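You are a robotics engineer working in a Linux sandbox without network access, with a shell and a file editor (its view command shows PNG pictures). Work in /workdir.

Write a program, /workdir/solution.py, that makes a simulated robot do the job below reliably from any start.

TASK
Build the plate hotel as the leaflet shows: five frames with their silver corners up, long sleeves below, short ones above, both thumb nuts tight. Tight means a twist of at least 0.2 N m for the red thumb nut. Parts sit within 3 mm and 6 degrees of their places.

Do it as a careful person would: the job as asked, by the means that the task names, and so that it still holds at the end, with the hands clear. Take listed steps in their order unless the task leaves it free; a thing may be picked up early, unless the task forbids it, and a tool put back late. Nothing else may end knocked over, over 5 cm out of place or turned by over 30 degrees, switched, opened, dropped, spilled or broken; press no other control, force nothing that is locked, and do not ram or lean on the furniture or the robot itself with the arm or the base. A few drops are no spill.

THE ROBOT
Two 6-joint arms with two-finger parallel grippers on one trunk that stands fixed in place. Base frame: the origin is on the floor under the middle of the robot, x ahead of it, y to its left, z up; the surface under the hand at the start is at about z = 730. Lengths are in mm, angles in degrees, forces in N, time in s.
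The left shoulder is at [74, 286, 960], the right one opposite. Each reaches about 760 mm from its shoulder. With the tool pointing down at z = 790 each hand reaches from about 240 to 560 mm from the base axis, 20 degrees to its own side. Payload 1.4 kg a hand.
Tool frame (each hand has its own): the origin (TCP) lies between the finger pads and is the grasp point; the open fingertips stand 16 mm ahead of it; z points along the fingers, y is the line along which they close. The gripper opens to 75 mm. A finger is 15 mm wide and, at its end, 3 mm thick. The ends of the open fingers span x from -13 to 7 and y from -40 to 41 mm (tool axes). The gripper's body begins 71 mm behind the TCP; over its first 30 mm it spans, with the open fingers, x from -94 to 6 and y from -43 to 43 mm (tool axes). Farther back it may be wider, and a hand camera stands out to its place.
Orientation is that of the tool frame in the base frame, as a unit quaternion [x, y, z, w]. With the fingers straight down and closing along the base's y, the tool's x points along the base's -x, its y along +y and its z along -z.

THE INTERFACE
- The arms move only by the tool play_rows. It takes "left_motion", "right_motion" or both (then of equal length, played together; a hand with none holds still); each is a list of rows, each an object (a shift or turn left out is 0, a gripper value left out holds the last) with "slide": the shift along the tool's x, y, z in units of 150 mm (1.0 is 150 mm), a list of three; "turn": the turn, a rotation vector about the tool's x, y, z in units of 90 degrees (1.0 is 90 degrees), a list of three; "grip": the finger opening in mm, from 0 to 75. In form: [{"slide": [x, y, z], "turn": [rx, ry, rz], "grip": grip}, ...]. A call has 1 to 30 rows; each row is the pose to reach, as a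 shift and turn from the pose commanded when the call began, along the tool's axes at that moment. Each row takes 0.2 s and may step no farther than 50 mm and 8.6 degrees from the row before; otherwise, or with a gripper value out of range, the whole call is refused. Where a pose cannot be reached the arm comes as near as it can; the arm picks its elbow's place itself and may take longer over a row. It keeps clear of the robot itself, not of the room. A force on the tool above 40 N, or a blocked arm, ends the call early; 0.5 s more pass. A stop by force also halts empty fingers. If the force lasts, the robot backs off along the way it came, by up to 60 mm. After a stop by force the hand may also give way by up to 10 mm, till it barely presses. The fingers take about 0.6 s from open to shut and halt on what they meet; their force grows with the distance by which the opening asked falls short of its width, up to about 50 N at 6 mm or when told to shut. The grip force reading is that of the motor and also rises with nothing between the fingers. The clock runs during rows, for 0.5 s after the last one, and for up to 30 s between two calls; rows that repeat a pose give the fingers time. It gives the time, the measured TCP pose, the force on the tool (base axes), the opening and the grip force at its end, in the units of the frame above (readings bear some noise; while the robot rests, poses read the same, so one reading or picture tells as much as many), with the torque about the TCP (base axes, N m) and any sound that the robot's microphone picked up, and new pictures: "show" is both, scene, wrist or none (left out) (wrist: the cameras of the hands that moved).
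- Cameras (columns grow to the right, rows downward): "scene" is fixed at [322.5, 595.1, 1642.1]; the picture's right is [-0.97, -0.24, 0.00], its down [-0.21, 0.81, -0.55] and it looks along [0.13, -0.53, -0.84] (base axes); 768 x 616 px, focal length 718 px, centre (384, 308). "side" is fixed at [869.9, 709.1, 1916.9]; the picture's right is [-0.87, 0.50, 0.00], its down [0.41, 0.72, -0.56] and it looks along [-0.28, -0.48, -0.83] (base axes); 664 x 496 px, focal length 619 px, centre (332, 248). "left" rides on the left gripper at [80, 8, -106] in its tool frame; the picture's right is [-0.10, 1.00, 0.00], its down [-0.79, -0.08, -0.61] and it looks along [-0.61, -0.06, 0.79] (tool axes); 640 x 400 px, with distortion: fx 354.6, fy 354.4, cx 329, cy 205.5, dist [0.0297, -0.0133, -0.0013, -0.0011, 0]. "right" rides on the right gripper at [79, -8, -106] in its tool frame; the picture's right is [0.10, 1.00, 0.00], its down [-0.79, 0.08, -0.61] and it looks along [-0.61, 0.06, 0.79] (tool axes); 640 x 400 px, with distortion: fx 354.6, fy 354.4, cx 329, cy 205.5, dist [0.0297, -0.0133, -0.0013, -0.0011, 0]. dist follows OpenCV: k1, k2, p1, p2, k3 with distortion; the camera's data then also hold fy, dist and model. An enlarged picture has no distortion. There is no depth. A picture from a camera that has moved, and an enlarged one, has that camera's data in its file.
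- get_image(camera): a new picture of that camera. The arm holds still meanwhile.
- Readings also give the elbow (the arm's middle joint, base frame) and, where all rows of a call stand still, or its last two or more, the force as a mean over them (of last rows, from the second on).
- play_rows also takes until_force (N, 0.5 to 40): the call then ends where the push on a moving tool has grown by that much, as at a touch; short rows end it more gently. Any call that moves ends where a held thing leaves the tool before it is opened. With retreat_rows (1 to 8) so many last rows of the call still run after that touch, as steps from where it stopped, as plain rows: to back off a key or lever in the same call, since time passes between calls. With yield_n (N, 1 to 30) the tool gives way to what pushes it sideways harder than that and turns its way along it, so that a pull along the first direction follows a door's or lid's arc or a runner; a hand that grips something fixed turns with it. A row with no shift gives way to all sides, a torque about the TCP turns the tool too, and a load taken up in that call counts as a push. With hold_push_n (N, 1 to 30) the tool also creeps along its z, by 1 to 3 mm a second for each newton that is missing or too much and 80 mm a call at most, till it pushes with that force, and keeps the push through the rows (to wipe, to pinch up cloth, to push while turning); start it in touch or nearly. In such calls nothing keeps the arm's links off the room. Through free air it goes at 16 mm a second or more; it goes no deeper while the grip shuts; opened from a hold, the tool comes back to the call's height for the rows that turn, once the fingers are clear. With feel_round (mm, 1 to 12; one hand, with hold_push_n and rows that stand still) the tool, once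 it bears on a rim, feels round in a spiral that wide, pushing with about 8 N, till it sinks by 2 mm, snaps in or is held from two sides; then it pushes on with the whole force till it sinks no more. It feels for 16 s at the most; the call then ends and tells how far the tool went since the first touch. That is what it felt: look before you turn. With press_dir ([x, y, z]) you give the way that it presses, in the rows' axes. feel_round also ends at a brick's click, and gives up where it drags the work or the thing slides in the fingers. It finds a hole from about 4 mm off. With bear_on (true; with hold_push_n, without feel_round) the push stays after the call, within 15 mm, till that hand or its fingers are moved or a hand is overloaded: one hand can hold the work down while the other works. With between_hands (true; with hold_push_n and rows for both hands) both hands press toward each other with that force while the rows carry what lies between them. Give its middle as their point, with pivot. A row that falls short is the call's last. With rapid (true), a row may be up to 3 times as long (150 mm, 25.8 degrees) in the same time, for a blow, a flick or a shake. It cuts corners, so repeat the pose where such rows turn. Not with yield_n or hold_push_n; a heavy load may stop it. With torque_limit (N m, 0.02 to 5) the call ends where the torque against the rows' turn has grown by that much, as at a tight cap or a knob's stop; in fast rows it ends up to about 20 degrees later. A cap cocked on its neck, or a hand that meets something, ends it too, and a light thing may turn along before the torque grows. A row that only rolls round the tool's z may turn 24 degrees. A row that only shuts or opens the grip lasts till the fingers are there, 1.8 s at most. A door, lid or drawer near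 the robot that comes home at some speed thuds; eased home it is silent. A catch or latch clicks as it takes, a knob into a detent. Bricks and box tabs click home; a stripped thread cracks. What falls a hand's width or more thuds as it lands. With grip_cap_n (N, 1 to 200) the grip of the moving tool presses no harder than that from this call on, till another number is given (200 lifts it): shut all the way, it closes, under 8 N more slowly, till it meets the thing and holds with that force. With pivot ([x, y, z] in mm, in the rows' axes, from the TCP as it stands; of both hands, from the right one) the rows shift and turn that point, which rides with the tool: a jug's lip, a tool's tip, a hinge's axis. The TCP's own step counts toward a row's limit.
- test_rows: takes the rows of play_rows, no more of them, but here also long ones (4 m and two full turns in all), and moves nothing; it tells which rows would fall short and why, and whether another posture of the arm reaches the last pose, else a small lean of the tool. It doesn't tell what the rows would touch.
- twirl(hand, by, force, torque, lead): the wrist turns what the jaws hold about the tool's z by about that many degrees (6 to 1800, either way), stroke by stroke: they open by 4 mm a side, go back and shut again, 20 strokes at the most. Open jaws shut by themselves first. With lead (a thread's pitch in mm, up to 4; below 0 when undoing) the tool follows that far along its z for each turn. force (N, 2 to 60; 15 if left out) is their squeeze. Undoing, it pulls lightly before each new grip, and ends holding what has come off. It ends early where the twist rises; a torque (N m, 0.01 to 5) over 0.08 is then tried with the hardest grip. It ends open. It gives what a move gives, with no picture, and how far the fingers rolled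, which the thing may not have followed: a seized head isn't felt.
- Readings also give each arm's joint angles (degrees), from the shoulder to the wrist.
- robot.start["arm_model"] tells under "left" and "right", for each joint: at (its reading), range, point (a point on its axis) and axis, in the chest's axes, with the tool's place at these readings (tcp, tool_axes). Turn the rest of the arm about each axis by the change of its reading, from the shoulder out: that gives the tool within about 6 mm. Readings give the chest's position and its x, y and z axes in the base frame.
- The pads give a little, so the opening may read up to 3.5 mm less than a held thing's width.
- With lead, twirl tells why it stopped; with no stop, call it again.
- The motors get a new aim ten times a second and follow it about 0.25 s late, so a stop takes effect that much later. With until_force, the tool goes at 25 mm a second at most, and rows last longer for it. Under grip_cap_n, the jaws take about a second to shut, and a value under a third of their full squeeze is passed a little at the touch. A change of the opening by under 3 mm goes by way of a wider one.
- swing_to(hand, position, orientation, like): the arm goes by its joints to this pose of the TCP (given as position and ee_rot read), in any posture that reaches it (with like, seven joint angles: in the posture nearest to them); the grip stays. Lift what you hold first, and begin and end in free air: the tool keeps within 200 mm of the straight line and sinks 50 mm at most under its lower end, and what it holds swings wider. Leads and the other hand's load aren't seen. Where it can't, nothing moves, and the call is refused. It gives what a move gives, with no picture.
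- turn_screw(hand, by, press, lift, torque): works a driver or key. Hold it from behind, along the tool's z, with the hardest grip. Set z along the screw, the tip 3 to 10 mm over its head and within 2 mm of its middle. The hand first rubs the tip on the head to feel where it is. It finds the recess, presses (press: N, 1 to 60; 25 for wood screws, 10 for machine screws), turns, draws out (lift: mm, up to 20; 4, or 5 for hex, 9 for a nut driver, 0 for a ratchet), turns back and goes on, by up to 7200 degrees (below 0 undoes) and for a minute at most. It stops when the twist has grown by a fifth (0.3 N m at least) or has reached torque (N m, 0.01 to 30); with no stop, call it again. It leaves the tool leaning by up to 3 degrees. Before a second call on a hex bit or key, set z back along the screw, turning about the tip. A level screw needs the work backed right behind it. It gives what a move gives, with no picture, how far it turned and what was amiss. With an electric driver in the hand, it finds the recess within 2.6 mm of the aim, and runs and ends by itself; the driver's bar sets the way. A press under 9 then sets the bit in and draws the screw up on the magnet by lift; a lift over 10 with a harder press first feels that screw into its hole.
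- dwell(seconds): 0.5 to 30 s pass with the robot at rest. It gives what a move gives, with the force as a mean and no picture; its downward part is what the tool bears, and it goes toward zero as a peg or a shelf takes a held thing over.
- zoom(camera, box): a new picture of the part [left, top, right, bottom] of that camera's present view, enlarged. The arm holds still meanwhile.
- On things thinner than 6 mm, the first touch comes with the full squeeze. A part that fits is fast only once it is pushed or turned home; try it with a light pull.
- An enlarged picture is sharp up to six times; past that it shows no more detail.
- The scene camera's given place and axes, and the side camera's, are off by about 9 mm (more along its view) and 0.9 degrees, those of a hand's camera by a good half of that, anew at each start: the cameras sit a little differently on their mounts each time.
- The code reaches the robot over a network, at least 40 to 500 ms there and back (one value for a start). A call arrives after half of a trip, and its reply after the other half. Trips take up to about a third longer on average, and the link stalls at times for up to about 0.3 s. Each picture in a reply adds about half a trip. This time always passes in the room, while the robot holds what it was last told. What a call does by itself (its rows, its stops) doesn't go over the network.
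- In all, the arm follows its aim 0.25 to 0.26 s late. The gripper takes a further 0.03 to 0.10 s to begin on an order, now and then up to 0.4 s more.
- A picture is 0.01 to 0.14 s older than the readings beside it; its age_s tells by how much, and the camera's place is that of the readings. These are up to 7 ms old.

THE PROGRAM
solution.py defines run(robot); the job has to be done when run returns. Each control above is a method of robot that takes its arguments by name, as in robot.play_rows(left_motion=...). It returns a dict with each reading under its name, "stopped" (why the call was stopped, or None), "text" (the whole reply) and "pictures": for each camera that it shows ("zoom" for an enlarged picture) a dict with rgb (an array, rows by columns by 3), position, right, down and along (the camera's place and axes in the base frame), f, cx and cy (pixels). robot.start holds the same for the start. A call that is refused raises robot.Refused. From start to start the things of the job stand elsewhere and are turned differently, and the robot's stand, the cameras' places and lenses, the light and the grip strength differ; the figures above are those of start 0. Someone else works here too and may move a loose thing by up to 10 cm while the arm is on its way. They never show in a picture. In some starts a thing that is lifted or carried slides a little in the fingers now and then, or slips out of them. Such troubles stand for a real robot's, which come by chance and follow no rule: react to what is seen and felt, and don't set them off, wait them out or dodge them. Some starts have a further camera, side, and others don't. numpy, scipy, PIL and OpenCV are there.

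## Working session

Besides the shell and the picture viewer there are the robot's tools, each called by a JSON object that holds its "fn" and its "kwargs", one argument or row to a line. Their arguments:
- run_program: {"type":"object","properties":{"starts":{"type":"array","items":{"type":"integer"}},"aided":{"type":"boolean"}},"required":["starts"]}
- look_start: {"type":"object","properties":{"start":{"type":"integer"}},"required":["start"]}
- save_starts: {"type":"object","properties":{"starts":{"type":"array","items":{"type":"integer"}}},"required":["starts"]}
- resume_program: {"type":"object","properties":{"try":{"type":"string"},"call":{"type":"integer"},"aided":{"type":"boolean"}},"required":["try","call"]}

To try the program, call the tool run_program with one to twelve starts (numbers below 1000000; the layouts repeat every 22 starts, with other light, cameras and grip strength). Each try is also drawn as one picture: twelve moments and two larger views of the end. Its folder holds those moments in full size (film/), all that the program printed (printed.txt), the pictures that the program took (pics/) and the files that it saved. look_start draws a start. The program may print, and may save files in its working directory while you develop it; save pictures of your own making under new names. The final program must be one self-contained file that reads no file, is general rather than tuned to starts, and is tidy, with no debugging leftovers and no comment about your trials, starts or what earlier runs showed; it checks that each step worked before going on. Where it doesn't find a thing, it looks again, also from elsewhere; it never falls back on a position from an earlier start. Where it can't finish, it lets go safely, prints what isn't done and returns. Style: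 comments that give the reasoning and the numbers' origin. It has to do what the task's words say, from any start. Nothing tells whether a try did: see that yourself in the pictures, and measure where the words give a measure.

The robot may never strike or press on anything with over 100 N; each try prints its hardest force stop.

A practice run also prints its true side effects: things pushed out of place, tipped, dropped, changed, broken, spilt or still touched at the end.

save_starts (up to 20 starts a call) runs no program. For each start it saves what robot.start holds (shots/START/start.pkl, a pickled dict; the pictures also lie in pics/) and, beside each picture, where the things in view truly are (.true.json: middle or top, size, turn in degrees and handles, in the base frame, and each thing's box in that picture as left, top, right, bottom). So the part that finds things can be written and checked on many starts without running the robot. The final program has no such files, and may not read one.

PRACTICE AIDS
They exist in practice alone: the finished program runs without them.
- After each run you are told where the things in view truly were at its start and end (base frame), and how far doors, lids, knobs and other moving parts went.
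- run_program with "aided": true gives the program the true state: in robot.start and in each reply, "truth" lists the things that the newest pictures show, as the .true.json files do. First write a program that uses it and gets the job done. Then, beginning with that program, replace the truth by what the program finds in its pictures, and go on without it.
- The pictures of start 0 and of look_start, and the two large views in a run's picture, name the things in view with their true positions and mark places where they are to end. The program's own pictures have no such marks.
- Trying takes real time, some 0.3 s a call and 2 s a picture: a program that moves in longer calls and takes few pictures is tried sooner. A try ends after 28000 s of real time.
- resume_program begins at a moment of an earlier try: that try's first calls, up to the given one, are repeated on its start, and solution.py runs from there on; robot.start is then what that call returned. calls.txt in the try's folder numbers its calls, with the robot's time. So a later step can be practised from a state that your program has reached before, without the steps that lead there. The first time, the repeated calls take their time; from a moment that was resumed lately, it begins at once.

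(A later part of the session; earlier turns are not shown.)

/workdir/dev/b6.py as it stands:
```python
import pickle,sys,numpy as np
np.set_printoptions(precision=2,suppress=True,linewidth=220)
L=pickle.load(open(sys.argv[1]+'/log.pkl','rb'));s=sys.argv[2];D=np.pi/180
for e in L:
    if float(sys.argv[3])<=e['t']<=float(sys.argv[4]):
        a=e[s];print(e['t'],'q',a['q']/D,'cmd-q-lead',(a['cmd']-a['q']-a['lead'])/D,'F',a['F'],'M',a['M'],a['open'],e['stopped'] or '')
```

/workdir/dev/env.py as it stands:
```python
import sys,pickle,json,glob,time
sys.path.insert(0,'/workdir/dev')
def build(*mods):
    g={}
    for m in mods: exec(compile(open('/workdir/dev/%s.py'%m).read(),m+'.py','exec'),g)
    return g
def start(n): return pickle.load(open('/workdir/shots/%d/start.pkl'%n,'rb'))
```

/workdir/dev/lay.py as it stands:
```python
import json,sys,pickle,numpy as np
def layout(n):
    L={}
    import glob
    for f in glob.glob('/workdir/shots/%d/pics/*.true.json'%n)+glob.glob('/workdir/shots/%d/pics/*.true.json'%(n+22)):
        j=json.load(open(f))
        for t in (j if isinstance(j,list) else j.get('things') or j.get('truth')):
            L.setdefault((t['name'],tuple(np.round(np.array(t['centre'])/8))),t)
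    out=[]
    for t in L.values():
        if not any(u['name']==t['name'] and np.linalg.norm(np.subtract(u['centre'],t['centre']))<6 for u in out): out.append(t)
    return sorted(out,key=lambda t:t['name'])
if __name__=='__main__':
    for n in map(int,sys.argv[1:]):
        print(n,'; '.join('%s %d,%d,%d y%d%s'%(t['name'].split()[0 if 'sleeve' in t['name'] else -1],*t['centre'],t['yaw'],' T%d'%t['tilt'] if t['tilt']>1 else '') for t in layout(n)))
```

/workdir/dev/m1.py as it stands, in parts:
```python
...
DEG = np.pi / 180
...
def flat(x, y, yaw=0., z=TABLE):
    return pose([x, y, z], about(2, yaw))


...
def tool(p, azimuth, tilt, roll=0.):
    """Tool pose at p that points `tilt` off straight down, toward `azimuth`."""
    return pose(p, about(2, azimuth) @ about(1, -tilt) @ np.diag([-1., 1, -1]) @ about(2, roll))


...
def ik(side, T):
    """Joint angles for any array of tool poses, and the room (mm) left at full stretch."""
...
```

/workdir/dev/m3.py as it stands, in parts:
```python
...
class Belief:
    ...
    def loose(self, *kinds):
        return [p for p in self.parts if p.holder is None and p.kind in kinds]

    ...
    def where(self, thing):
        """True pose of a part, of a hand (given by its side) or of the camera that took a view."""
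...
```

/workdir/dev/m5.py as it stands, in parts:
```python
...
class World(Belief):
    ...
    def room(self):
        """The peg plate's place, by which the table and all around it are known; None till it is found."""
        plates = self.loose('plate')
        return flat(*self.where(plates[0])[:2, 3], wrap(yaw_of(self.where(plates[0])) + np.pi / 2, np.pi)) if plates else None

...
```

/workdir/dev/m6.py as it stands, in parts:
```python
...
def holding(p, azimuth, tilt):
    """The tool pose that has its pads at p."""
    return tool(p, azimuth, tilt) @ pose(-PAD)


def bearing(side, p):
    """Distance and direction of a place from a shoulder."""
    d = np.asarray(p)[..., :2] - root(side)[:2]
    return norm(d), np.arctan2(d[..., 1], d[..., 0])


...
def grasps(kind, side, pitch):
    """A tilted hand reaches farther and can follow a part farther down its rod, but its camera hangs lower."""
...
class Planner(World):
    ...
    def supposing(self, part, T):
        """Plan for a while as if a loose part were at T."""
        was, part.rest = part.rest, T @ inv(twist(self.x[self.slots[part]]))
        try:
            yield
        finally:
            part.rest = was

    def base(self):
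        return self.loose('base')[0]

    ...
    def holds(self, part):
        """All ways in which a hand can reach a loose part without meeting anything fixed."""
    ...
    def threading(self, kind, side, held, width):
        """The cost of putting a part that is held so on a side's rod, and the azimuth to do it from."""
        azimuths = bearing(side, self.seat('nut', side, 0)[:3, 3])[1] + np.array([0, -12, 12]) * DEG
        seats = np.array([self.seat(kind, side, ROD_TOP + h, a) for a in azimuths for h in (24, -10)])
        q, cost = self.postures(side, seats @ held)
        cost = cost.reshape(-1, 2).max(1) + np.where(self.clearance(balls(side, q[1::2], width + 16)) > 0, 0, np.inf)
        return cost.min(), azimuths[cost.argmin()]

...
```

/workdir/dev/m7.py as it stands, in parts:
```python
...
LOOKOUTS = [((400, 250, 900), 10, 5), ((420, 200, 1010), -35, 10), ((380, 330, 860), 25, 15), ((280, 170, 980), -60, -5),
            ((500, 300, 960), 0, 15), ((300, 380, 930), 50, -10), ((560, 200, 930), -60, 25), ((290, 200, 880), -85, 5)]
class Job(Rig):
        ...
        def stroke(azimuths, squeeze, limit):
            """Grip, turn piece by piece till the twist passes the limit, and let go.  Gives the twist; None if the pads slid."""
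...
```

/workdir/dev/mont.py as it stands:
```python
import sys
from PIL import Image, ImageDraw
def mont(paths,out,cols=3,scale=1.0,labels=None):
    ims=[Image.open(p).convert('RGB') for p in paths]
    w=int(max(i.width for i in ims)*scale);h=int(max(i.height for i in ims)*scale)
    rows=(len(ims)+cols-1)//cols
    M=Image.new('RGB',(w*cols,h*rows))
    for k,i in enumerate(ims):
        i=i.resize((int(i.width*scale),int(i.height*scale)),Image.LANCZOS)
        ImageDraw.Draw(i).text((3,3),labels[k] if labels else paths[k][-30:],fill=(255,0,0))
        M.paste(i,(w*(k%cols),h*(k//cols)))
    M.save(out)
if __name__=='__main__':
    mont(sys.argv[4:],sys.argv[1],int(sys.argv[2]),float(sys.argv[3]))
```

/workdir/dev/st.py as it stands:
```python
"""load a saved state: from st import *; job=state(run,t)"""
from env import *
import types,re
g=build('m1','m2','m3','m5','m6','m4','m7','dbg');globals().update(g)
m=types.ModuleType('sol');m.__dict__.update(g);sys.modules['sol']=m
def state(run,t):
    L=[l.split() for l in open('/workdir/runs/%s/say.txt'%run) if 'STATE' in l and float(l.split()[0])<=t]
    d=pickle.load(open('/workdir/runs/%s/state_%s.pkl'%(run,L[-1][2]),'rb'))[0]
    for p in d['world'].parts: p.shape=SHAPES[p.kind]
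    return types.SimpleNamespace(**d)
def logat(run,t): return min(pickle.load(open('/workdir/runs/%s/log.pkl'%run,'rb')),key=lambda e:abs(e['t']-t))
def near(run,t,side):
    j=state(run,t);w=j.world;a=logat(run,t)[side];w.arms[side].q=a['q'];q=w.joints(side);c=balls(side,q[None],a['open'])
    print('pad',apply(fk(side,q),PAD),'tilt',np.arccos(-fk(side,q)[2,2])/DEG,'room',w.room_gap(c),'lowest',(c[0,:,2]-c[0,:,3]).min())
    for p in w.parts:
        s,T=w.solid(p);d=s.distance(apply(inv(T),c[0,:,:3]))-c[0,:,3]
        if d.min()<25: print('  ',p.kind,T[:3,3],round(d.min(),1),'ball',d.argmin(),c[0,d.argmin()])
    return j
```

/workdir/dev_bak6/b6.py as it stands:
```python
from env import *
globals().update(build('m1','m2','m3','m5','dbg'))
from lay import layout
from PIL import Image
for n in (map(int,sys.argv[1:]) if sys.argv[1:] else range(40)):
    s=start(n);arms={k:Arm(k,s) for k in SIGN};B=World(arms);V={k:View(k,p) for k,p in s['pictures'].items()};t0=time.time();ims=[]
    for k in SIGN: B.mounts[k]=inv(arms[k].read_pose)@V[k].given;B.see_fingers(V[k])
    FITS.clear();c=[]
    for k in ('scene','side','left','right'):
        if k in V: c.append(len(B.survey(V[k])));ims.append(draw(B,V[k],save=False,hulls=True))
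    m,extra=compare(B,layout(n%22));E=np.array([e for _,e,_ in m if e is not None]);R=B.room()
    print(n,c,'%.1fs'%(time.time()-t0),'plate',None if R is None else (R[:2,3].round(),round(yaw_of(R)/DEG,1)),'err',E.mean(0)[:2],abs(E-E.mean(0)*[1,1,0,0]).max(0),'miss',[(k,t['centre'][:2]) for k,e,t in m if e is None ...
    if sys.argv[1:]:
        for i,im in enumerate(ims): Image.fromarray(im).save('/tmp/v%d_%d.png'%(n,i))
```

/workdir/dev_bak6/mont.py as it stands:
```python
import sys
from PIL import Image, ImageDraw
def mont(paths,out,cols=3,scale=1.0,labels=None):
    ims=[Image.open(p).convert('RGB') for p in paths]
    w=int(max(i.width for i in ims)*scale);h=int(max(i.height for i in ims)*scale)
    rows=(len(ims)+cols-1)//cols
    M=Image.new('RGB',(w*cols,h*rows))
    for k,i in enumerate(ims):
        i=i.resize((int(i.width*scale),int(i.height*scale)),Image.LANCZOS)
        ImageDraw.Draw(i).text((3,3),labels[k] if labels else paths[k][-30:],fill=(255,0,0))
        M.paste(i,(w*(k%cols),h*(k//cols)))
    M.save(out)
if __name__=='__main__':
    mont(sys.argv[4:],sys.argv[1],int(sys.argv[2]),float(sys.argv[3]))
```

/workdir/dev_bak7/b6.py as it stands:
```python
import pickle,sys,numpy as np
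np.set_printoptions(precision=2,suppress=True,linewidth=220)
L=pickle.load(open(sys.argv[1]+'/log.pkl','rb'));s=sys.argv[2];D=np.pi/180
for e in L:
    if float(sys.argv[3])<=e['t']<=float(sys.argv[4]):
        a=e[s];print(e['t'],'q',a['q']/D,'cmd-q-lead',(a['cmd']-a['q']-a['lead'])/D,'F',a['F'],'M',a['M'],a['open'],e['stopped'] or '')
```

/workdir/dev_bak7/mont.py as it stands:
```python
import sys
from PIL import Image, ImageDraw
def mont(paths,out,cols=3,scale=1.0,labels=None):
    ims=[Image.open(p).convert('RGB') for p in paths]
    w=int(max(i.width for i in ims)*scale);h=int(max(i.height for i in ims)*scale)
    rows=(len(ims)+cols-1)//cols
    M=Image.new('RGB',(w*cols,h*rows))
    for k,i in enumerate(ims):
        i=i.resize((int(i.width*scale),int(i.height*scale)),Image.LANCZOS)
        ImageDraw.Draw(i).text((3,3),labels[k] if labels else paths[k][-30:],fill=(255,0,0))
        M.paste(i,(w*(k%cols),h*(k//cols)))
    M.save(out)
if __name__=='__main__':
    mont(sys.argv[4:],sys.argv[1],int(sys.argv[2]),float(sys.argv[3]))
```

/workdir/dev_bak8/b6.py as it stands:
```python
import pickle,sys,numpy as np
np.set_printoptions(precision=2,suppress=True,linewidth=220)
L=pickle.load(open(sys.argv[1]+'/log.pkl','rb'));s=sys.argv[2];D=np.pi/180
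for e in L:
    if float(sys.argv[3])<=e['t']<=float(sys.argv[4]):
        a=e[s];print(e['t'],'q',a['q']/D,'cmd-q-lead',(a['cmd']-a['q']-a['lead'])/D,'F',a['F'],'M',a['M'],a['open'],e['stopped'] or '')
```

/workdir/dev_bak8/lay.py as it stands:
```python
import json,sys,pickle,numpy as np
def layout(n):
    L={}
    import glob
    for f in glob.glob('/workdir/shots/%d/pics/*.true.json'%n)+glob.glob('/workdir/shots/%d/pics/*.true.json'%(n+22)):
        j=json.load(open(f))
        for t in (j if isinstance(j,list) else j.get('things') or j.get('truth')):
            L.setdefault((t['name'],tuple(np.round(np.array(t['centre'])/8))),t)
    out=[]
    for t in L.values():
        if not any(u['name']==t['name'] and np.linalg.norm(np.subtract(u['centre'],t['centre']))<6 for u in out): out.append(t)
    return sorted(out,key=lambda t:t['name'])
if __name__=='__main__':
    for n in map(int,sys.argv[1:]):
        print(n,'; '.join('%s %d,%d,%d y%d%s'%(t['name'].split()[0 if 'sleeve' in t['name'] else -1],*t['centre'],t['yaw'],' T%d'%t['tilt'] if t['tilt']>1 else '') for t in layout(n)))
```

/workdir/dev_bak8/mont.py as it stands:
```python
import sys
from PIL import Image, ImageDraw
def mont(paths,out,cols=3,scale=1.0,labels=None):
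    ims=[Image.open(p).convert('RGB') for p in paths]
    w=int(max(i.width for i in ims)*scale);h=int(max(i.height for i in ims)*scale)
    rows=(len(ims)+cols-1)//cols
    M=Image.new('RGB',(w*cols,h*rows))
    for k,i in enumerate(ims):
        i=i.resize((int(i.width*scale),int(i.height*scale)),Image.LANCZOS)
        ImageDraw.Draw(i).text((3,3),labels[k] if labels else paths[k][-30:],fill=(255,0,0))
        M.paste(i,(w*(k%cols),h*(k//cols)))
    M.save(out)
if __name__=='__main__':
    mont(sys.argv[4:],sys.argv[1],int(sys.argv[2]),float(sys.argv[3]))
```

```bash
cd /workdir; awk '$1<168' runs/021_start4/say.txt | grep "station\|take\|fetch\|drag\|MISH" | cut -c1-260; awk '$1>247 && $1<275' runs/021_start4/say.txt | cut -c1-150;  awk '$1>505 && $1<560' runs/021_start16/say.txt | grep pic | cut -c1-150;  python3 dev/b6.py runs/021_start16 left 524 537 | cut -c1-200; awk '$1>620' runs/021_start13/say.txt | grep -v STATE| cut -c1-170 | head -30
```

```text
  41.9 station 2 [ 583.34 -120.  ] 90.0 583.97 best 583.97 stay 1310.4 [('frame', array([ 577., -279.]), 6.0), ('short', array([ 656., -141.]), 3.0)]
  41.9 fetch to [380. -20. 730.] 45.0 0
  41.9 take short right [ 655.47 -141.01  729.73] cost 2.79 tilt 38.0 width 18.0 pitch 0
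  73.5 station 2 [ 584.01 -120.  ] 90.0 563.22 best 563.22 stay 1311.75 [('frame', array([ 578., -278.]), 6.0)]
  73.5 fetch to [ 480. -380.  730.] -135.0 0
  73.5 take frame right [ 578.49 -278.13  729.97] cost 6.25 tilt 40.02 width 47 pitch 0
 103.0 station 2 [ 583.61 -120.  ] 90.0 539.75 best 539.75 stay 1311.07 []
 103.0 drag [610.79   4.97 730.05] 95.2 [ 583.61 -120.    730.  ] 90.0 [(array([84.,  0., 90.,  1.]), 64, 0), (array([-84.,   0.,  90.,   1.]), 58, 0)]
 123.0   dragged [ 0.56 -1.35  0.04] 0.1 [ 609.05 -109.3   819.27] [597.83  59.44 818.51]
 125.0   dragged [-1.35 -5.9   0.02] -0.0 [ 602.38 -135.82  819.19] [594.72  32.58 818.38]
 127.2   dragged [-1.11 -5.82  0.01] 0.49 [ 592.71 -167.36  818.97] [590.32   1.47 818.99]
 129.5   dragged [-0.97 -3.88  0.  ] -0.17 [ 584.82 -200.17  818.92] [584.33 -32.07 819.09]
 134.2 station 0 [ 587.46 -113.69] 90.63 459.61 best 459.61 stay 459.61 [('short', array([701.,   9.]), 34.0)]
 134.2 fetch to [380.  40. 730.] -45.0 0
 134.2 take short left [700.48   9.14 729.78] cost 34.23 tilt 54.0 width 18.0 pitch 0
 167.7 station 0 [ 587.11 -112.55] 90.6 421.57 best 421.57 stay 421.57 []
 167.7 take frame right [ 483.98 -379.57  729.99] cost 7.15 tilt 40.26 width 47 pitch 0
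 247.2   TEXT  [[1.0, 0.0, 0.0], [0.0, 1.0, 0.0], [0.0, 0.0, 1.0]] | heard: thud | stops so far: 1 | stopped in row 6 (right hand): the held thing lef
 247.2 MISHAP stopped in row 6 (right hand): the held thing left the tool; the commanded pose is now the measured one
 247.2 STATE 147 0 False
 257.2 STATE 152 0 True
 257.2     pic 47 scene  ba!0.00/1.00
 262.6     pic 48 right confirm ba!0.00/0.64 fr!0.28/0.84
 268.3     pic 49 left confirm ba!0.00/0.70 fr!0.21/0.96
 272.3     pic 50 left  fi0.97/1.00 ba!0.00/0.31 sh!0.00/0.19
 272.3     pic 51 scene  ba!0.00/1.00
 272.3     pic 52 side  ba!0.12/1.00
 512.4     pic 90 left confirm ba0.95/0.15 lo0.98/0.65 |base [ 9.12 -0.84  0.05 -1.15]
 512.4     pic 91 scene  nu!0.00/0.25
 525.0     pic 92 left  fi0.96/1.00 |base [ 8.37 -0.77  0.05 -0.78]
 543.6     pic 93 scene  fr!0.00/0.65
 550.9     pic 94 left  fi0.99/1.00 |base [ 8.87 -1.17  0.05 -0.65]
525.0 q [-1.59 28.23 30.83 -7.04 -0.29 -4.88] cmd-q-lead [ 0.43  0.92  0.73 -1.13 -0.56 -0.85] F [-0.8, 0.3, 0.9] M [-0.03, 0.08, -0.06] 65.0 
528.4 q [ -1.29  36.2   32.19 -16.    -0.38  -5.15] cmd-q-lead [ 0.27  1.23  0.61 -1.13 -0.46 -0.49] F [-0.4, -1.0, 1.4] M [0.02, 0.04, 0.01] 65.0 
530.4 q [ -1.31  37.25  32.25 -18.65  -0.73  -5.18] cmd-q-lead [ 0.3   1.87  0.55 -0.22 -0.11 -0.46] F [-1.8, -0.7, 5.1] M [0.12, 0.05, 0.04] 65.0 
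531.8 q [ -1.31  37.27  32.25 -18.68  -0.58  -5.12] cmd-q-lead [ 0.    1.83 -0.    1.5  -0.14 -0.89] F [-3.1, -0.1, 4.9] M [0.14, -0.02, -0.01] 65.0 
533.6 q [ -1.38  37.29  32.17 -18.5   -0.66  -5.28] cmd-q-lead [ 0.06  2.44  0.09  1.85  0.07 -0.93] F [-3.8, -1.3, 7.4] M [0.21, -0.06, 0.02] 65.0 
535.8 q [ -1.47  37.34  32.16 -18.55  -0.79  -5.21] cmd-q-lead [ 0.1   2.99  0.01  2.61  0.13 -0.88] F [-4.4, -0.3, 8.7] M [0.26, -0.04, 0.09] 65.0 
 620.4   down to 166.5 seat 166.0 166.6 [ 0.04 -0.14  0.32 -0.24 -0.07 -0.17]
 625.2     pic 125 right confirm sh1.00/0.83
 625.2   found at 166.44 166.0
 625.2     pic 126 scene  
 625.2 station 0 [548.94 -62.65] 90.99 63.49 best 63.49 stay 63.49 []
 625.2 take frame right [ 736.71 -347.29  729.88] cost 21.64 tilt 50.01 width 47 pitch 0
 635.4     pic 127 right  fi0.99/1.00 fr!0.00/0.53
 635.4 MISHAP the frame is not where it was
 642.0     pic 128 scene  
 642.0 station 0 [549.97 -63.17] 91.23 64.83 best 64.83 stay 64.83 []
 642.0 take frame right [ 736.63 -347.26  730.  ] cost 61.43 tilt 50.0 width 47 pitch 0
 647.0     pic 129 right  fi0.99/1.00 fr!0.00/0.64
 647.0 MISHAP the frame is not where it was
 653.6     pic 130 scene  
 653.6 station 0 [550.32 -63.24] 91.25 65.18 best 65.18 stay 65.18 []
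 653.6 take frame right [ 736.6  -347.28  730.  ] cost 101.41 tilt 50.0 width 47 pitch 0
 658.6     pic 131 right  fi0.99/1.00 fr!0.14/0.65
 658.6 MISHAP the frame is not where it was
 664.2     pic 132 scene  
 664.2 station 0 [550.49 -63.29] 91.24 65.34 best 65.34 stay 65.34 []
 664.2 take frame right [ 736.61 -347.29  730.  ] cost 141.43 tilt 50.0 width 47 pitch 0
 669.3     pic 133 right  fi0.99/1.00 fr!0.00/0.57
 669.3 MISHAP the frame is not where it was
 674.9     pic 134 scene  
 674.9 station 0 [550.59 -63.31] 91.22 65.43 best 65.43 stay 65.43 []
 674.9 take frame right [ 736.58 -347.31  730.  ] cost 181.39 tilt 50.0 width 47 pitch 0
 680.0     pic 135 right  fi0.99/1.00 fr!0.14/0.62
 680.0 MISHAP the frame is not where it was
 685.6     pic 136 scene  
 685.6 station 0 [550.67 -63.34] 91.21 65.5 best 65.5 stay 65.5 []
```

```bash
cd /workdir; rm -f /tmp/m.png; python3 dev/mont.py /tmp/m.png 2 .55 runs/021_start13/d127*.jpg runs/021_start16/d092*.jpg runs/021_start13/d128*.jpg runs/021_start16/d093*.jpg
```

```text
(no output)
```

View /tmp/m.png

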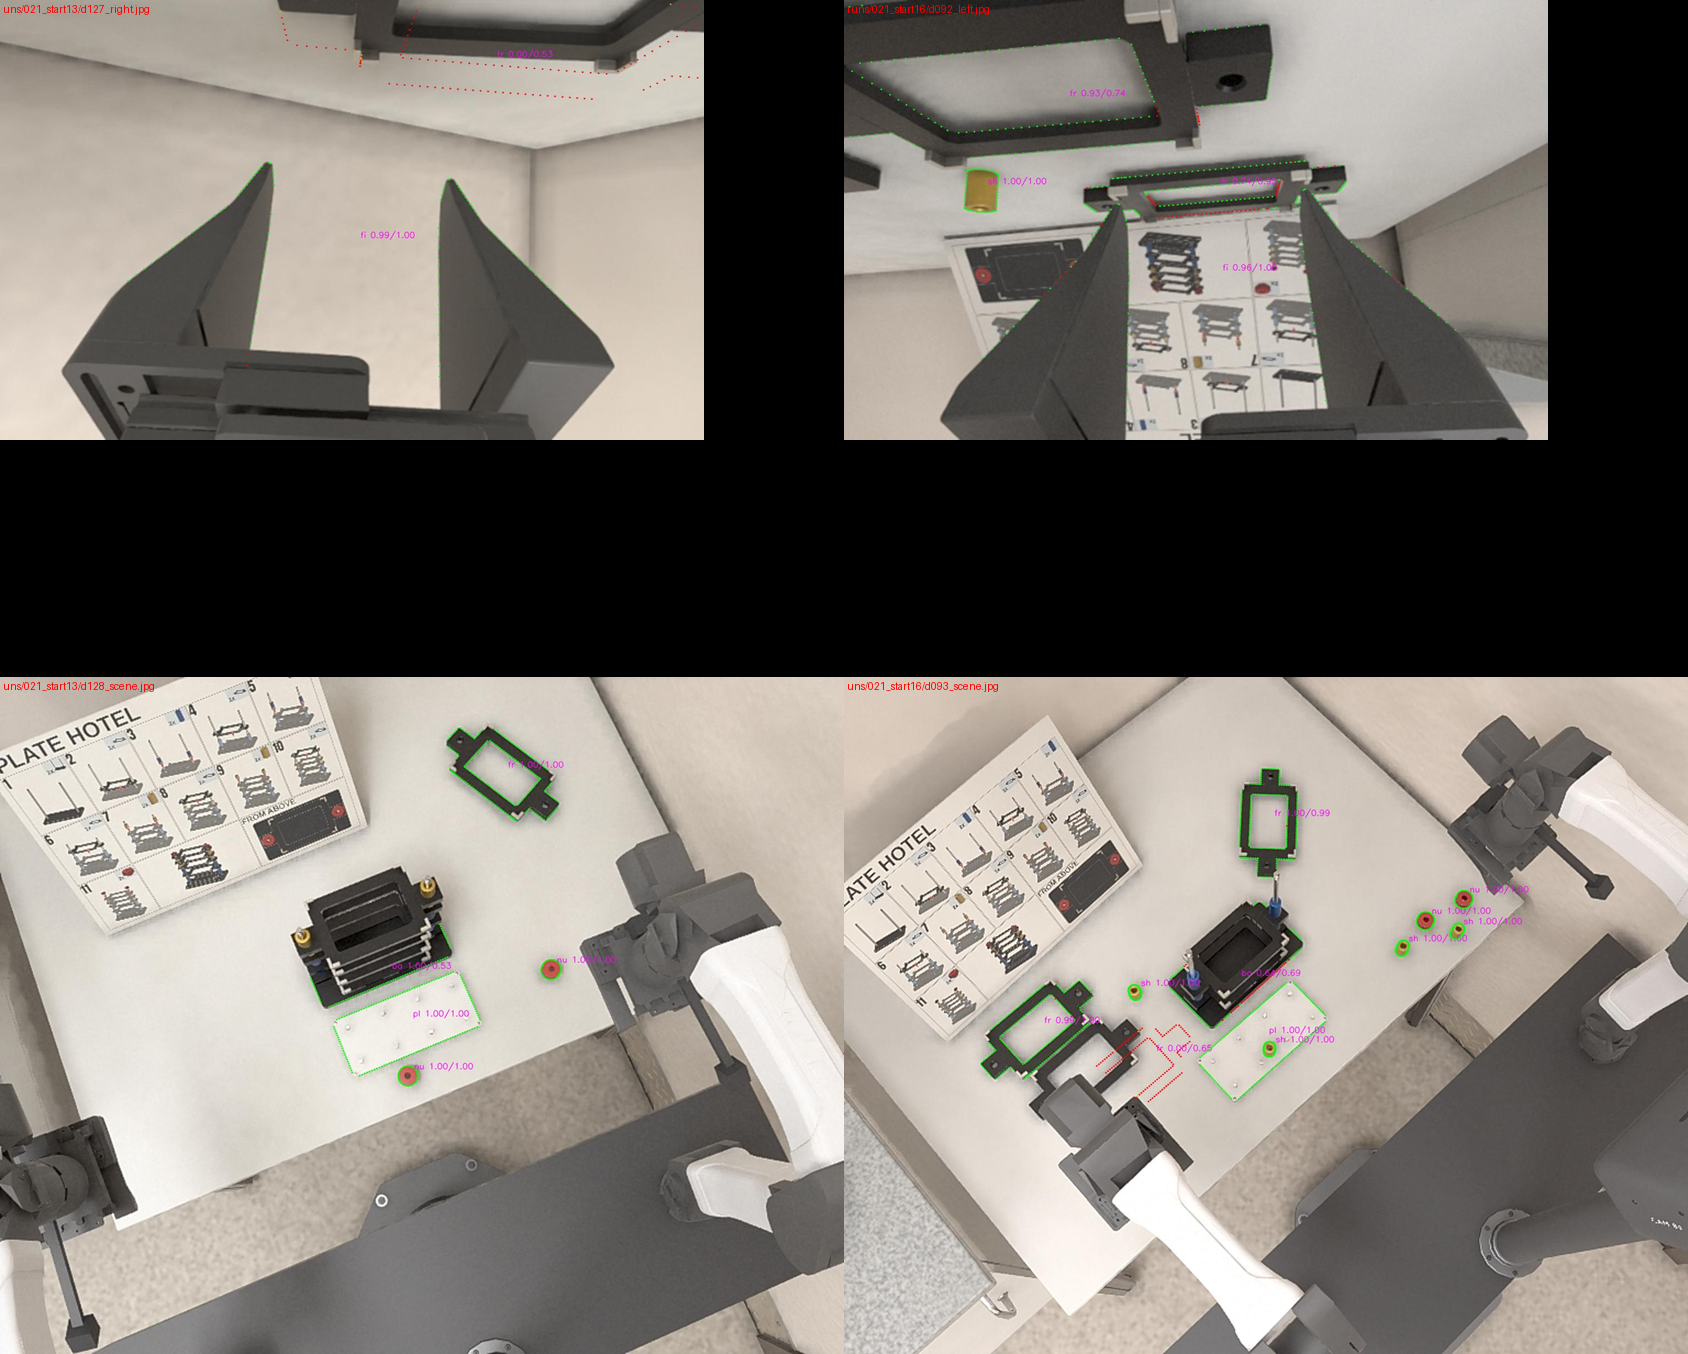

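```bash
cd /workdir; for s in 0 1 3 4 6 8 12 13 15 16; do echo -n "$s: "; grep -o "|base \[[^]]*\]" runs/021_start$s/say.txt | awk '{a[NR]=$0} END{print a[2],a[5],a[8],a[int(NR/2)],a[NR]}' | tr -s ' '; done; cd dev; python3 -c "
from st import *
j=state('021_start4',45);w=j.world
for pl in LOOKOUTS:
    (x,y,z),a,t=pl;print(pl,ik('left',tool([x,y,z],a*DEG,t*DEG))[1].round(),end='; ')
print()
print(w.room()[:2,3],[(p.kind,w.where(p)[:2,3].round(),len(w.holds(p))) for p in w.loose('long','short','frame')])
b=w.base()
for x in (560,570,580,590,600,610):
    with w.supposing(b,flat(x,0,np.pi/2)):
        print(x,round(bearing('right',np.array([x,-84]))[0]),[round(np.ptp(w.stroke('right',holding((0,0,15),0,t*DEG)))/DEG) for t in (30,38,46,52,58)],[round(float(w.threading('frame','right',G.held,47)[0]),0) for G in grasps('frame','right',0) if G.threads])
"; python3 dry.py 4; grep station /tmp/dry_4.txt | head -5 | cut -c1-250
```

```text
0: |base [ 7.7 -5.42 -0.03 -0.55] |base [ 5.27 -7.3 -0.03 -0.68] |base [ 2.78 -12.95 -0.01 -1.19] |base [ 0.85 -11.07 0.12 -1.13] |base [ 1.58 -10.34 0.17 -0.53]
1: |base [3.88 4.7 0.04 0.37] |base [2.19 3.69 0.03 0.23] |base [1.36 1.77 0.05 0.05] |base [ 1.33 -0.22 0.06 0.09] |base [ 1.84 0.65 0.08 -0.21]
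3: |base [-1.1 -3.84 0.03 -0.46] |base [-2.47 -3.4 0.03 -0.41] |base [-7.53 -5.96 0.02 -1.09] |base [-5.66 -4.65 0.11 -1.05] |base [-5.81 -7.35 0.17 -1.02]
4: |base [ 7.16 -1.35 0.06 0.56] |base [8.46 4.65 0.04 1.19] |base [8.31 3.89 0.05 1.21] |base [11.57 5.6 0.24 0.63] |base [11.48 4.87 0.48 1.21]
6: |base [ 5.27 -2.97 0.02 -0.68] |base [ 5.02 -2.19 0.01 -0.54] |base [ 5.5 -2.93 0.02 -0.49] |base [ 3.29 -2.82 -0.02 0.15] |base [ 6.06 -1.23 -0. 0.2 ]
8: |base [ 1.02 -6.72 0.03 -0.48] |base [ -4.36 -11.86 0.04 -1.06] |base [ -7.19 -12.58 0.01 -1.76] |base [ -7.4 -12.54 0.01 -1.58] |base [ -7.71 -12.74 0.25 -2.3 ]
12: |base [ 6.73 -3.33 0.05 -0.16] |base [ 3.44 -8.31 0.06 -0.94] |base [ 7.76 -2.96 0.05 -0.22] |base [ -0.24 -14.9 0.07 -1.6 ]
13:  
15: |base [12.63 2.91 0.05 -0.3 ] |base [10.39 2.06 0.09 -0.49] |base [10.24 -0.71 0.1 -0.58] |base [ 8.52 -1.11 0.09 -0.89] |base [ 9.04 -1.13 0.1 -0.24]
16: |base [10.06 1.47 0.01 -0.02] |base [9.32 1.75 0.02 0.08] |base [ 8.73 -0.73 0.04 -0.02] |base [ 8.87 -1.16 0.05 -0.65] |base [ 7.96 -1.43 0.14 -0.45]
((400, 250, 900), 10, 5) 125.0; ((420, 200, 1010), -35, 10) 55.0; ((380, 330, 860), 25, 15) 199.0; ((280, 170, 980), -60, -5) 127.0; ((500, 300, 960), 0, 15) 48.0; ((300, 380, 930), 50, -10) 149.0; ((560, 200, 930), -60, 25) 20.0; ((290, 200, 880), -85, 5) 224.0; 
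[468.38 -17.47] [('frame', array([682., 249.]), 16), ('frame', array([566., 260.]), 76), ('frame', array([432., 282.]), 101), ('frame', array([ 578., -279.]), 64), ('frame', array([ 770., -278.]), 5), ('long', array([387.,  94.]), 238), ('long', array([439., -87.]), 248), ('long', array([ 460., -152.]), 184), ('long', array([761., -68.]), 0), ('short', array([ 469., -273.]), 109), ('short', array([ 656., -141.]), 28), ('short', array([700.,   9.]), 4), ('short', array([ 397., -280.]), 117)]
560 545 [70, 100, 120, 130, 130] [inf, inf, 6.0, 3.0, 3.0, 3.0]
570 554 [60, 100, 110, 120, 130] [inf, inf, 9.0, 4.0, 3.0, 3.0]
580 563 [30, 90, 110, 120, 120] [inf, inf, inf, 4.0, 3.0, 3.0]
590 572 [0, 80, 100, 110, 120] [inf, inf, inf, 5.0, 3.0, 3.0]
600 582 [0, 70, 90, 110, 110] [inf, inf, inf, 8.0, 4.0, 3.0]
610 591 [0, 50, 90, 100, 110] [inf, inf, inf, 26.0, 4.0, 3.0]
4 OK  1080s cpu27 (Lf34) BASE575,120,-72@90,90 (Rs54) (Rl58) BASE575,0,-89@90,90 Lf40 Ll38 Rl38 Lf40 Rl38 Ll38 Rf40 Rs38 Ls38 Lf40 Rs38 Ls50 (Rf50) Rf40 Rn38 (Rn38) Ln38
  53.6 station 27 [575. 120.] -72.0 615.5 best 615.5 stay 2196.61 [('frame', array([561., 256.]), 6.0)]
  71.2 station 27 [575. 120.] -72.0 592.39 best 592.39 stay 2196.61 []
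 105.8 station 14 [575.   0.] -90.0 256.93 best 256.93 stay 474.99 [('long', array([751., -75.]), 52.0), ('short', array([692.,   3.]), 33.0)]
 129.0 station 14 [575.   0.] -90.0 220.41 best 220.41 stay 474.99 [('long', array([751., -75.]), 52.0)]
 150.2 station 14 [575.   0.] -90.0 174.48 best 174.48 stay 474.99 []
```

```bash
cd /workdir; for s in 4 15 16 8 3; do echo "== $s"; awk '/take /{t=$0; n=1} n&&/shut/{n=2} n==2&&/pic/{match(t,/take [a-z]+ [a-z]+ \[[^]]*\]/); a=substr(t,RSTART+5,RLENGTH-5); sub(/.*\|base/,""); print a, $0; n=0}' runs/021_start$s/say.txt | tr -s ' ' | grep "\[ \?[67][0-9][0-9]\.\|\[ \?3[0-4][0-9]\." | cut -c1-130; done
```

```text
== 4
short right [ 655.47 -141.01 729.73] [9.54 6.44 0.07 1.34]
short left [700.48 9.14 729.78] [11.52 3.63 0.04 0.64] |short [10.71 7.1 -0.46 0.64]
== 15
frame left [637.75 290.66 729.96] [ 8.38 -0.61 0.07 -0.35] |frame [11.35 -0.19 -0.26 -0.37]
short right [349.92 -52.45 729.95] [ 9.53 -1.83 0.09 -0.53] |short [9.78 0.73 0.09 0.76]
short left [336.41 -8.66 729.94] [ 8.52 -1.11 0.09 -0.89] |short [ 6.72 -1.59 0.6 0.84]
short right [ 331.31 -142.06 730.18] [ 9.14 -0.68 0.12 -0.61] |short [ 7.44 1.32 -0.33 -0.1 ]
frame right [ 772.56 -143.39 729.84] [ 8.93 0.11 0.12 -0.53] |frame [10.14 0.34 0.12 0.75]
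== 16
long left [691.87 118.98 728.87] [ 6.22 -0.91 0.03 0.64] |long [11.44 -2.34 0.37 -0.07]
long left [344.01 167.44 729.74] [ 7.29 -1.51 -0.01 -0.63] |long [10.2 -0.31 -0.25 -0.41]
frame left [666.77 277.75 729.92] [ 8.87 -1.16 0.05 -0.65] |frame [10.18 -0.43 0.69 0.15]
short left [609.26 127.56 729.18] [ 7.64 -0.82 0.07 -0.52] |short [10.91 0.25 0.07 0.55]
short right [ 338.46 -323.42 730.08] [ 7.57 0.06 0.07 -0.55] |short [ 8.2 -1.99 -0.18 0.57]
frame right [ 691.01 -234.54 729.88] [ 8.74 -1.33 0.15 -0.33] |frame [ 9.98 -0.29 0.47 0.31]
== 8
long left [664.15 123.59 729.33] 179.4 pic 36 left lo0.99/0.58
long right [320.51 -20.86 730.18] [ -7.2 -13.09 0.15 -2.03] |long [-9.37 -8.2 0.48 0.37]
short left [321.22 154.51 730.41] 534.5 pic 104 left sh0.98/0.55 |short [-4.18 -7.55 0.47 1.34]
frame left [652.33 305.5 729.87] 612.1 pic 116 left fr0.90/0.70
frame right [ 753.97 -233.13 729.78] [ -7.71 -12.73 0.25 -2.3 ]
nut left [319.03 21.55 729.94] 1304.8 pic 187 left nu1.00/0.62 |nut [-7.1 -8.71 0.69 0.13]
== 3
long right [ 641.04 -106.51 729.45] [-6.08 -6.54 0.06 -1.22] |long [-4.18 -7.53 2.2 0.41]
short right [ 330.84 -307.08 729.83] [-5.47 -5.16 0.15 -1.3 ] |short [-9.19 -1.88 -0.48 0.66]
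frame right [317. 193.51 730. ] [-5.06 -6.38 0.16 -0.96] |frame [-3.64 -2.96 4.71 -1.14]
frame right [ 739.01 -203.27 729.82] [-4.76 -5.84 0.16 -1.29]
frame right [ 747.15 -225.91 729.5 ] [-4.41 -6.3 0.16 -1.09] |frame [ -7.57 -12.16 1.67 -1.24]
```

```bash
cd /workdir; awk '$1>1066 && $1<1126' runs/021_start15/say.txt | grep -v "STATE\|scene\|station\|trim" | cut -c1-170 | head -60; echo; echo "nuts and frames, all runs:"; for s in 0 1 3 6 8 12 13 15 16; do echo "== $s"; awk '/take /{k=$3} /sank/{n++; if(n==1) f=$0} /sunk/{ if (k=="nut" || k=="frame") {match(f,/\[[^]]*\]/); a=substr(f,RSTART,RLENGTH); match($0,/\[[^]]*\]/); b=substr($0,RSTART,RLENGTH); if(k=="nut"||a!=b) print $1,k,a,b}; n=0}' runs/021_start$s/say.txt | tr -s ' '; done
```

```text
1075.6     pic 170 left  fi0.95/1.00 |base [ 9.59 -2.06  0.1  -0.43]
1075.6   way up nut 0.7 0.5
1081.5   shut 25.8 57.8
1084.9     pic 171 left  nu1.00/0.62 |base [ 9.6  -2.06  0.1  -0.43] |nut [ 9.23 -3.61  1.49 -0.75]
1095.2     pic 172 left  nu1.00/0.64 |base [ 9.6  -2.06  0.1  -0.43] |nut [10.66 -1.06 -0.26 -0.57]
1095.2     pic 173 left rod rod1.00/1.00 |base [ 9.83 -1.6   0.1  -0.54] |nut [10.49 -1.37 -0.29 -0.55]
1095.2     pic 174 right obs sh0.95/0.53 nu!0.00/0.40 |base [ 8.98 -1.17  0.1  -0.15] |nut [10.42 -1.49 -0.33 -0.54]
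1095.2     pic 175 right zoom nu0.88/0.49 rod!0.00/1.00 |base [ 9.51 -1.55  0.1  -0.39] |nut [ 8.38 -0.49  0.39 -0.02]
1102.3     pic 176 left  nu1.00/0.60 |base [ 9.54 -1.58  0.1  -0.4 ] |nut [ 8.8  -0.78  0.58 -0.24]
1102.3     pic 177 left rod rod1.00/1.00 |base [ 9.66 -1.3   0.1  -0.43] |nut [ 8.79 -0.82  0.59 -0.24]
1102.3     pic 178 right obs nu!0.00/0.22 |base [ 9.66 -1.3   0.1  -0.43] |nut [ 8.79 -0.82  0.59 -0.24]
1102.3     pic 179 right zoom nu0.96/0.60 rod!0.00/1.00 |base [ 9.54 -1.13  0.1  -0.38] |nut [ 8.39 -0.52  1.05 -0.07]
1109.7     pic 180 left  nu1.00/0.60 |base [ 9.56 -1.15  0.1  -0.39] |nut [ 8.03 -0.22  1.01  0.62]
1109.7     pic 181 left rod rod1.00/1.00 |base [ 9.65 -0.95  0.1  -0.42] |nut [ 8.02 -0.24  1.01  0.62]
1109.7     pic 182 right obs nu!0.00/0.28 |base [ 9.65 -0.95  0.1  -0.42] |nut [ 8.02 -0.24  1.01  0.62]
1109.7     pic 183 right zoom nu1.00/0.33 rod!0.00/1.00 |base [ 9.74 -1.3   0.1  -0.44] |nut [ 8.66 -0.9   1.34  0.71]
1116.8     pic 184 left  nu0.97/0.60 |base [ 9.76 -1.3   0.1  -0.45] |nut [ 9.36 -1.18  0.95  0.5 ]
1116.8     pic 185 left rod rod1.00/1.00 |base [ 9.71 -1.4   0.1  -0.44] |nut [ 9.36 -1.17  0.95  0.5 ]
1116.8     pic 186 right obs nu!0.00/0.30 |base [ 9.71 -1.4   0.1  -0.44] |nut [ 9.36 -1.17  0.95  0.5 ]
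1116.8     pic 187 right zoom nu0.94/0.44 rod1.00/1.00 |base [ 9.06 -1.01  0.1  -0.24] |nut [ 9.4  -1.22  1.11  0.64]
1119.9   left 0.79 moved 6.94
1119.9     pic 188 left  nu1.00/0.60 |base [ 9.09 -1.02  0.1  -0.25] |nut [ 9.22 -1.29  0.69  0.18]
1119.9     pic 189 left rod rod1.00/1.00 |base [ 9.02 -1.15  0.1  -0.23] |nut [ 9.22 -1.28  0.69  0.18]
1119.9     pic 190 right obs nu0.96/0.30 |base [ 8.99 -1.14  0.1  -0.23] |nut [ 9.38 -1.35  0.82  0.16]
1119.9     pic 191 right zoom nu0.92/0.46 rod!0.00/1.00 |base [ 9.04 -1.13  0.1  -0.24] |nut [ 9.24 -1.2   0.99  0.16]
1122.2 MISHAP the thumb nut does not go on its rod
1122.2 MISHAP there is no clear way for the left arm
1122.2 MISHAP there is no clear way for the left arm
1122.2 MISHAP there is no clear way for the left arm
1122.2 MISHAP there is no clear way for the left arm
1122.2 MISHAP there is no clear way for the left arm
1122.2 MISHAP there is no clear way for the left arm
1122.2 MISHAP there is no clear way for the left arm
1122.2 MISHAP there is no clear way for the left arm

nuts and frames, all runs:
== 0
193.7 frame [ 1.69 -0.55 1.6 1.46 -0.5 -2.21] [ -1.09 -1.17 -12.01 -1.87 -1.09 -16.88]
631.6 frame [ 0.85 -1.1 2.48 1.22 -1.06 -0.92] [ -1.02 -2.44 -10.61 -1.64 -2.38 -14.88]
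837.1 nut [ 0.13 0.13 -4.5 ] [ 0.13 0.13 -4.5 ]
1180.7 nut [ 0.35 0.25 -4.61] [ 0.35 0.25 -4.61]
== 1
185.8 frame [ 2.59 -1.36 1.01 2.54 -1.35 -0.77] [ -1.34 -1.78 -14.23 -2.41 -1.75 -17.19]
327.0 frame [ 0.06 -0.31 -0.06 1.51 -0.29 -1.84] [ -2.26 -1.78 -14.18 -1.69 -1.76 -16.65]
461.5 frame [ 1.44 0.93 -0.87 2.72 0.92 -1.96] [ -1.11 1.06 -15.19 -0.35 1.04 -17.91]
868.9 frame [ 0.85 1.3 2.08 1.18 1.28 -0.23] [ -1.82 2.52 -14.6 -2.27 2.49 -17.93]
908.2 nut [-0.13 0.38 -3.91] [-0.33 0.28 -4.64]
1211.0 nut [-0.63 -0.05 -5.49] [-0.63 -0.05 -5.49]
== 3
89.4 frame [ 0.68 -0.28 -1.99 0.83 -0.19 -7.23] [ -1.73 0.14 -14.43 -1.18 0.31 -21.53]
547.2 frame [-0.38 -1.02 3.32 0.3 -0.85 -3.55] [ -2.79 -1.25 -9.84 -2.23 -0.98 -18.95]
== 6
851.0 nut [-0.25 0.46 -3.68] [-0.6 0.33 -4.04]
1142.9 nut [-0.45 -0.08 -4.39] [-0.45 -0.08 -4.39]
== 8
639.0 frame [ 0.98 0.22 -1.96 0.63 0.3 -7.23] [ -0.95 0.73 -14.56 -0.54 0.87 -21.28]
819.5 frame [ 1.62 2.21 0.69 1.04 2.17 -2.64] [ -1.28 0.95 -12.19 -2.33 0.88 -16.86]
859.7 nut [-0.37 0.32 -4.18] [-0.37 0.32 -4.18]
1323.8 nut [ 0.29 0.74 -1.93] [-0.41 1.29 -5.73]
== 12
204.1 frame [ 0.72 -0.78 -1.7 0.24 -0.66 -5.42] [ -1.58 -1.34 -14.54 -2.29 -1.19 -17.96]
908.2 frame [ 1.72 1.75 -0.19 2.33 1.65 -0.76] [ -1.75 1.1 -14.43 -0.47 0.87 -17.56]
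951.6 nut [-0.16 0.23 -5.26] [-0.16 0.23 -5.26]
1405.8 nut [-0.14 -0.03 -5.93] [-0.14 -0.03 -5.93]
== 13
284.2 frame [ 0.69 -0.9 -0.76 0.65 -0.89 -2.4 ] [ -1.88 -1.91 -15.95 -2.87 -1.9 -19.23]
== 15
125.3 frame [ 0.34 -0.52 -4.65 0.44 -0.53 -5.56] [ -1.45 -0.6 -18.37 -1.45 -0.59 -20.06]
592.8 frame [ 2.27 -1.62 1.43 1.48 -1.53 -0.91] [ 3.19 -2.55 0.03 2.85 -2.51 -1.47]
806.0 nut [ 0.78 0.57 -3.15] [ 0.04 0.21 -4.58]
== 16
176.9 frame [ 0.95 -1.74 1.25 0.98 -1.71 -2.25] [ -2.46 -2.41 -16.32 -3.06 -2.28 -20.4 ]
598.5 frame [ 1.25 0.15 -2.9 0.58 0.22 -8.31] [ -0.99 0.49 -15.55 -1.27 0.62 -22.53]
786.4 frame [ 0.22 -0.52 1.8 0.93 -0.45 -2.6 ] [ -1.84 -0.66 -12.06 -1.17 -0.53 -18.29]
1043.2 nut [ 0.44 -0.32 -4.29] [ 0.44 -0.32 -4.29]
1402.0 nut [-0.53 -0.25 -4.7 ] [-0.53 -0.25 -4.7 ]
```

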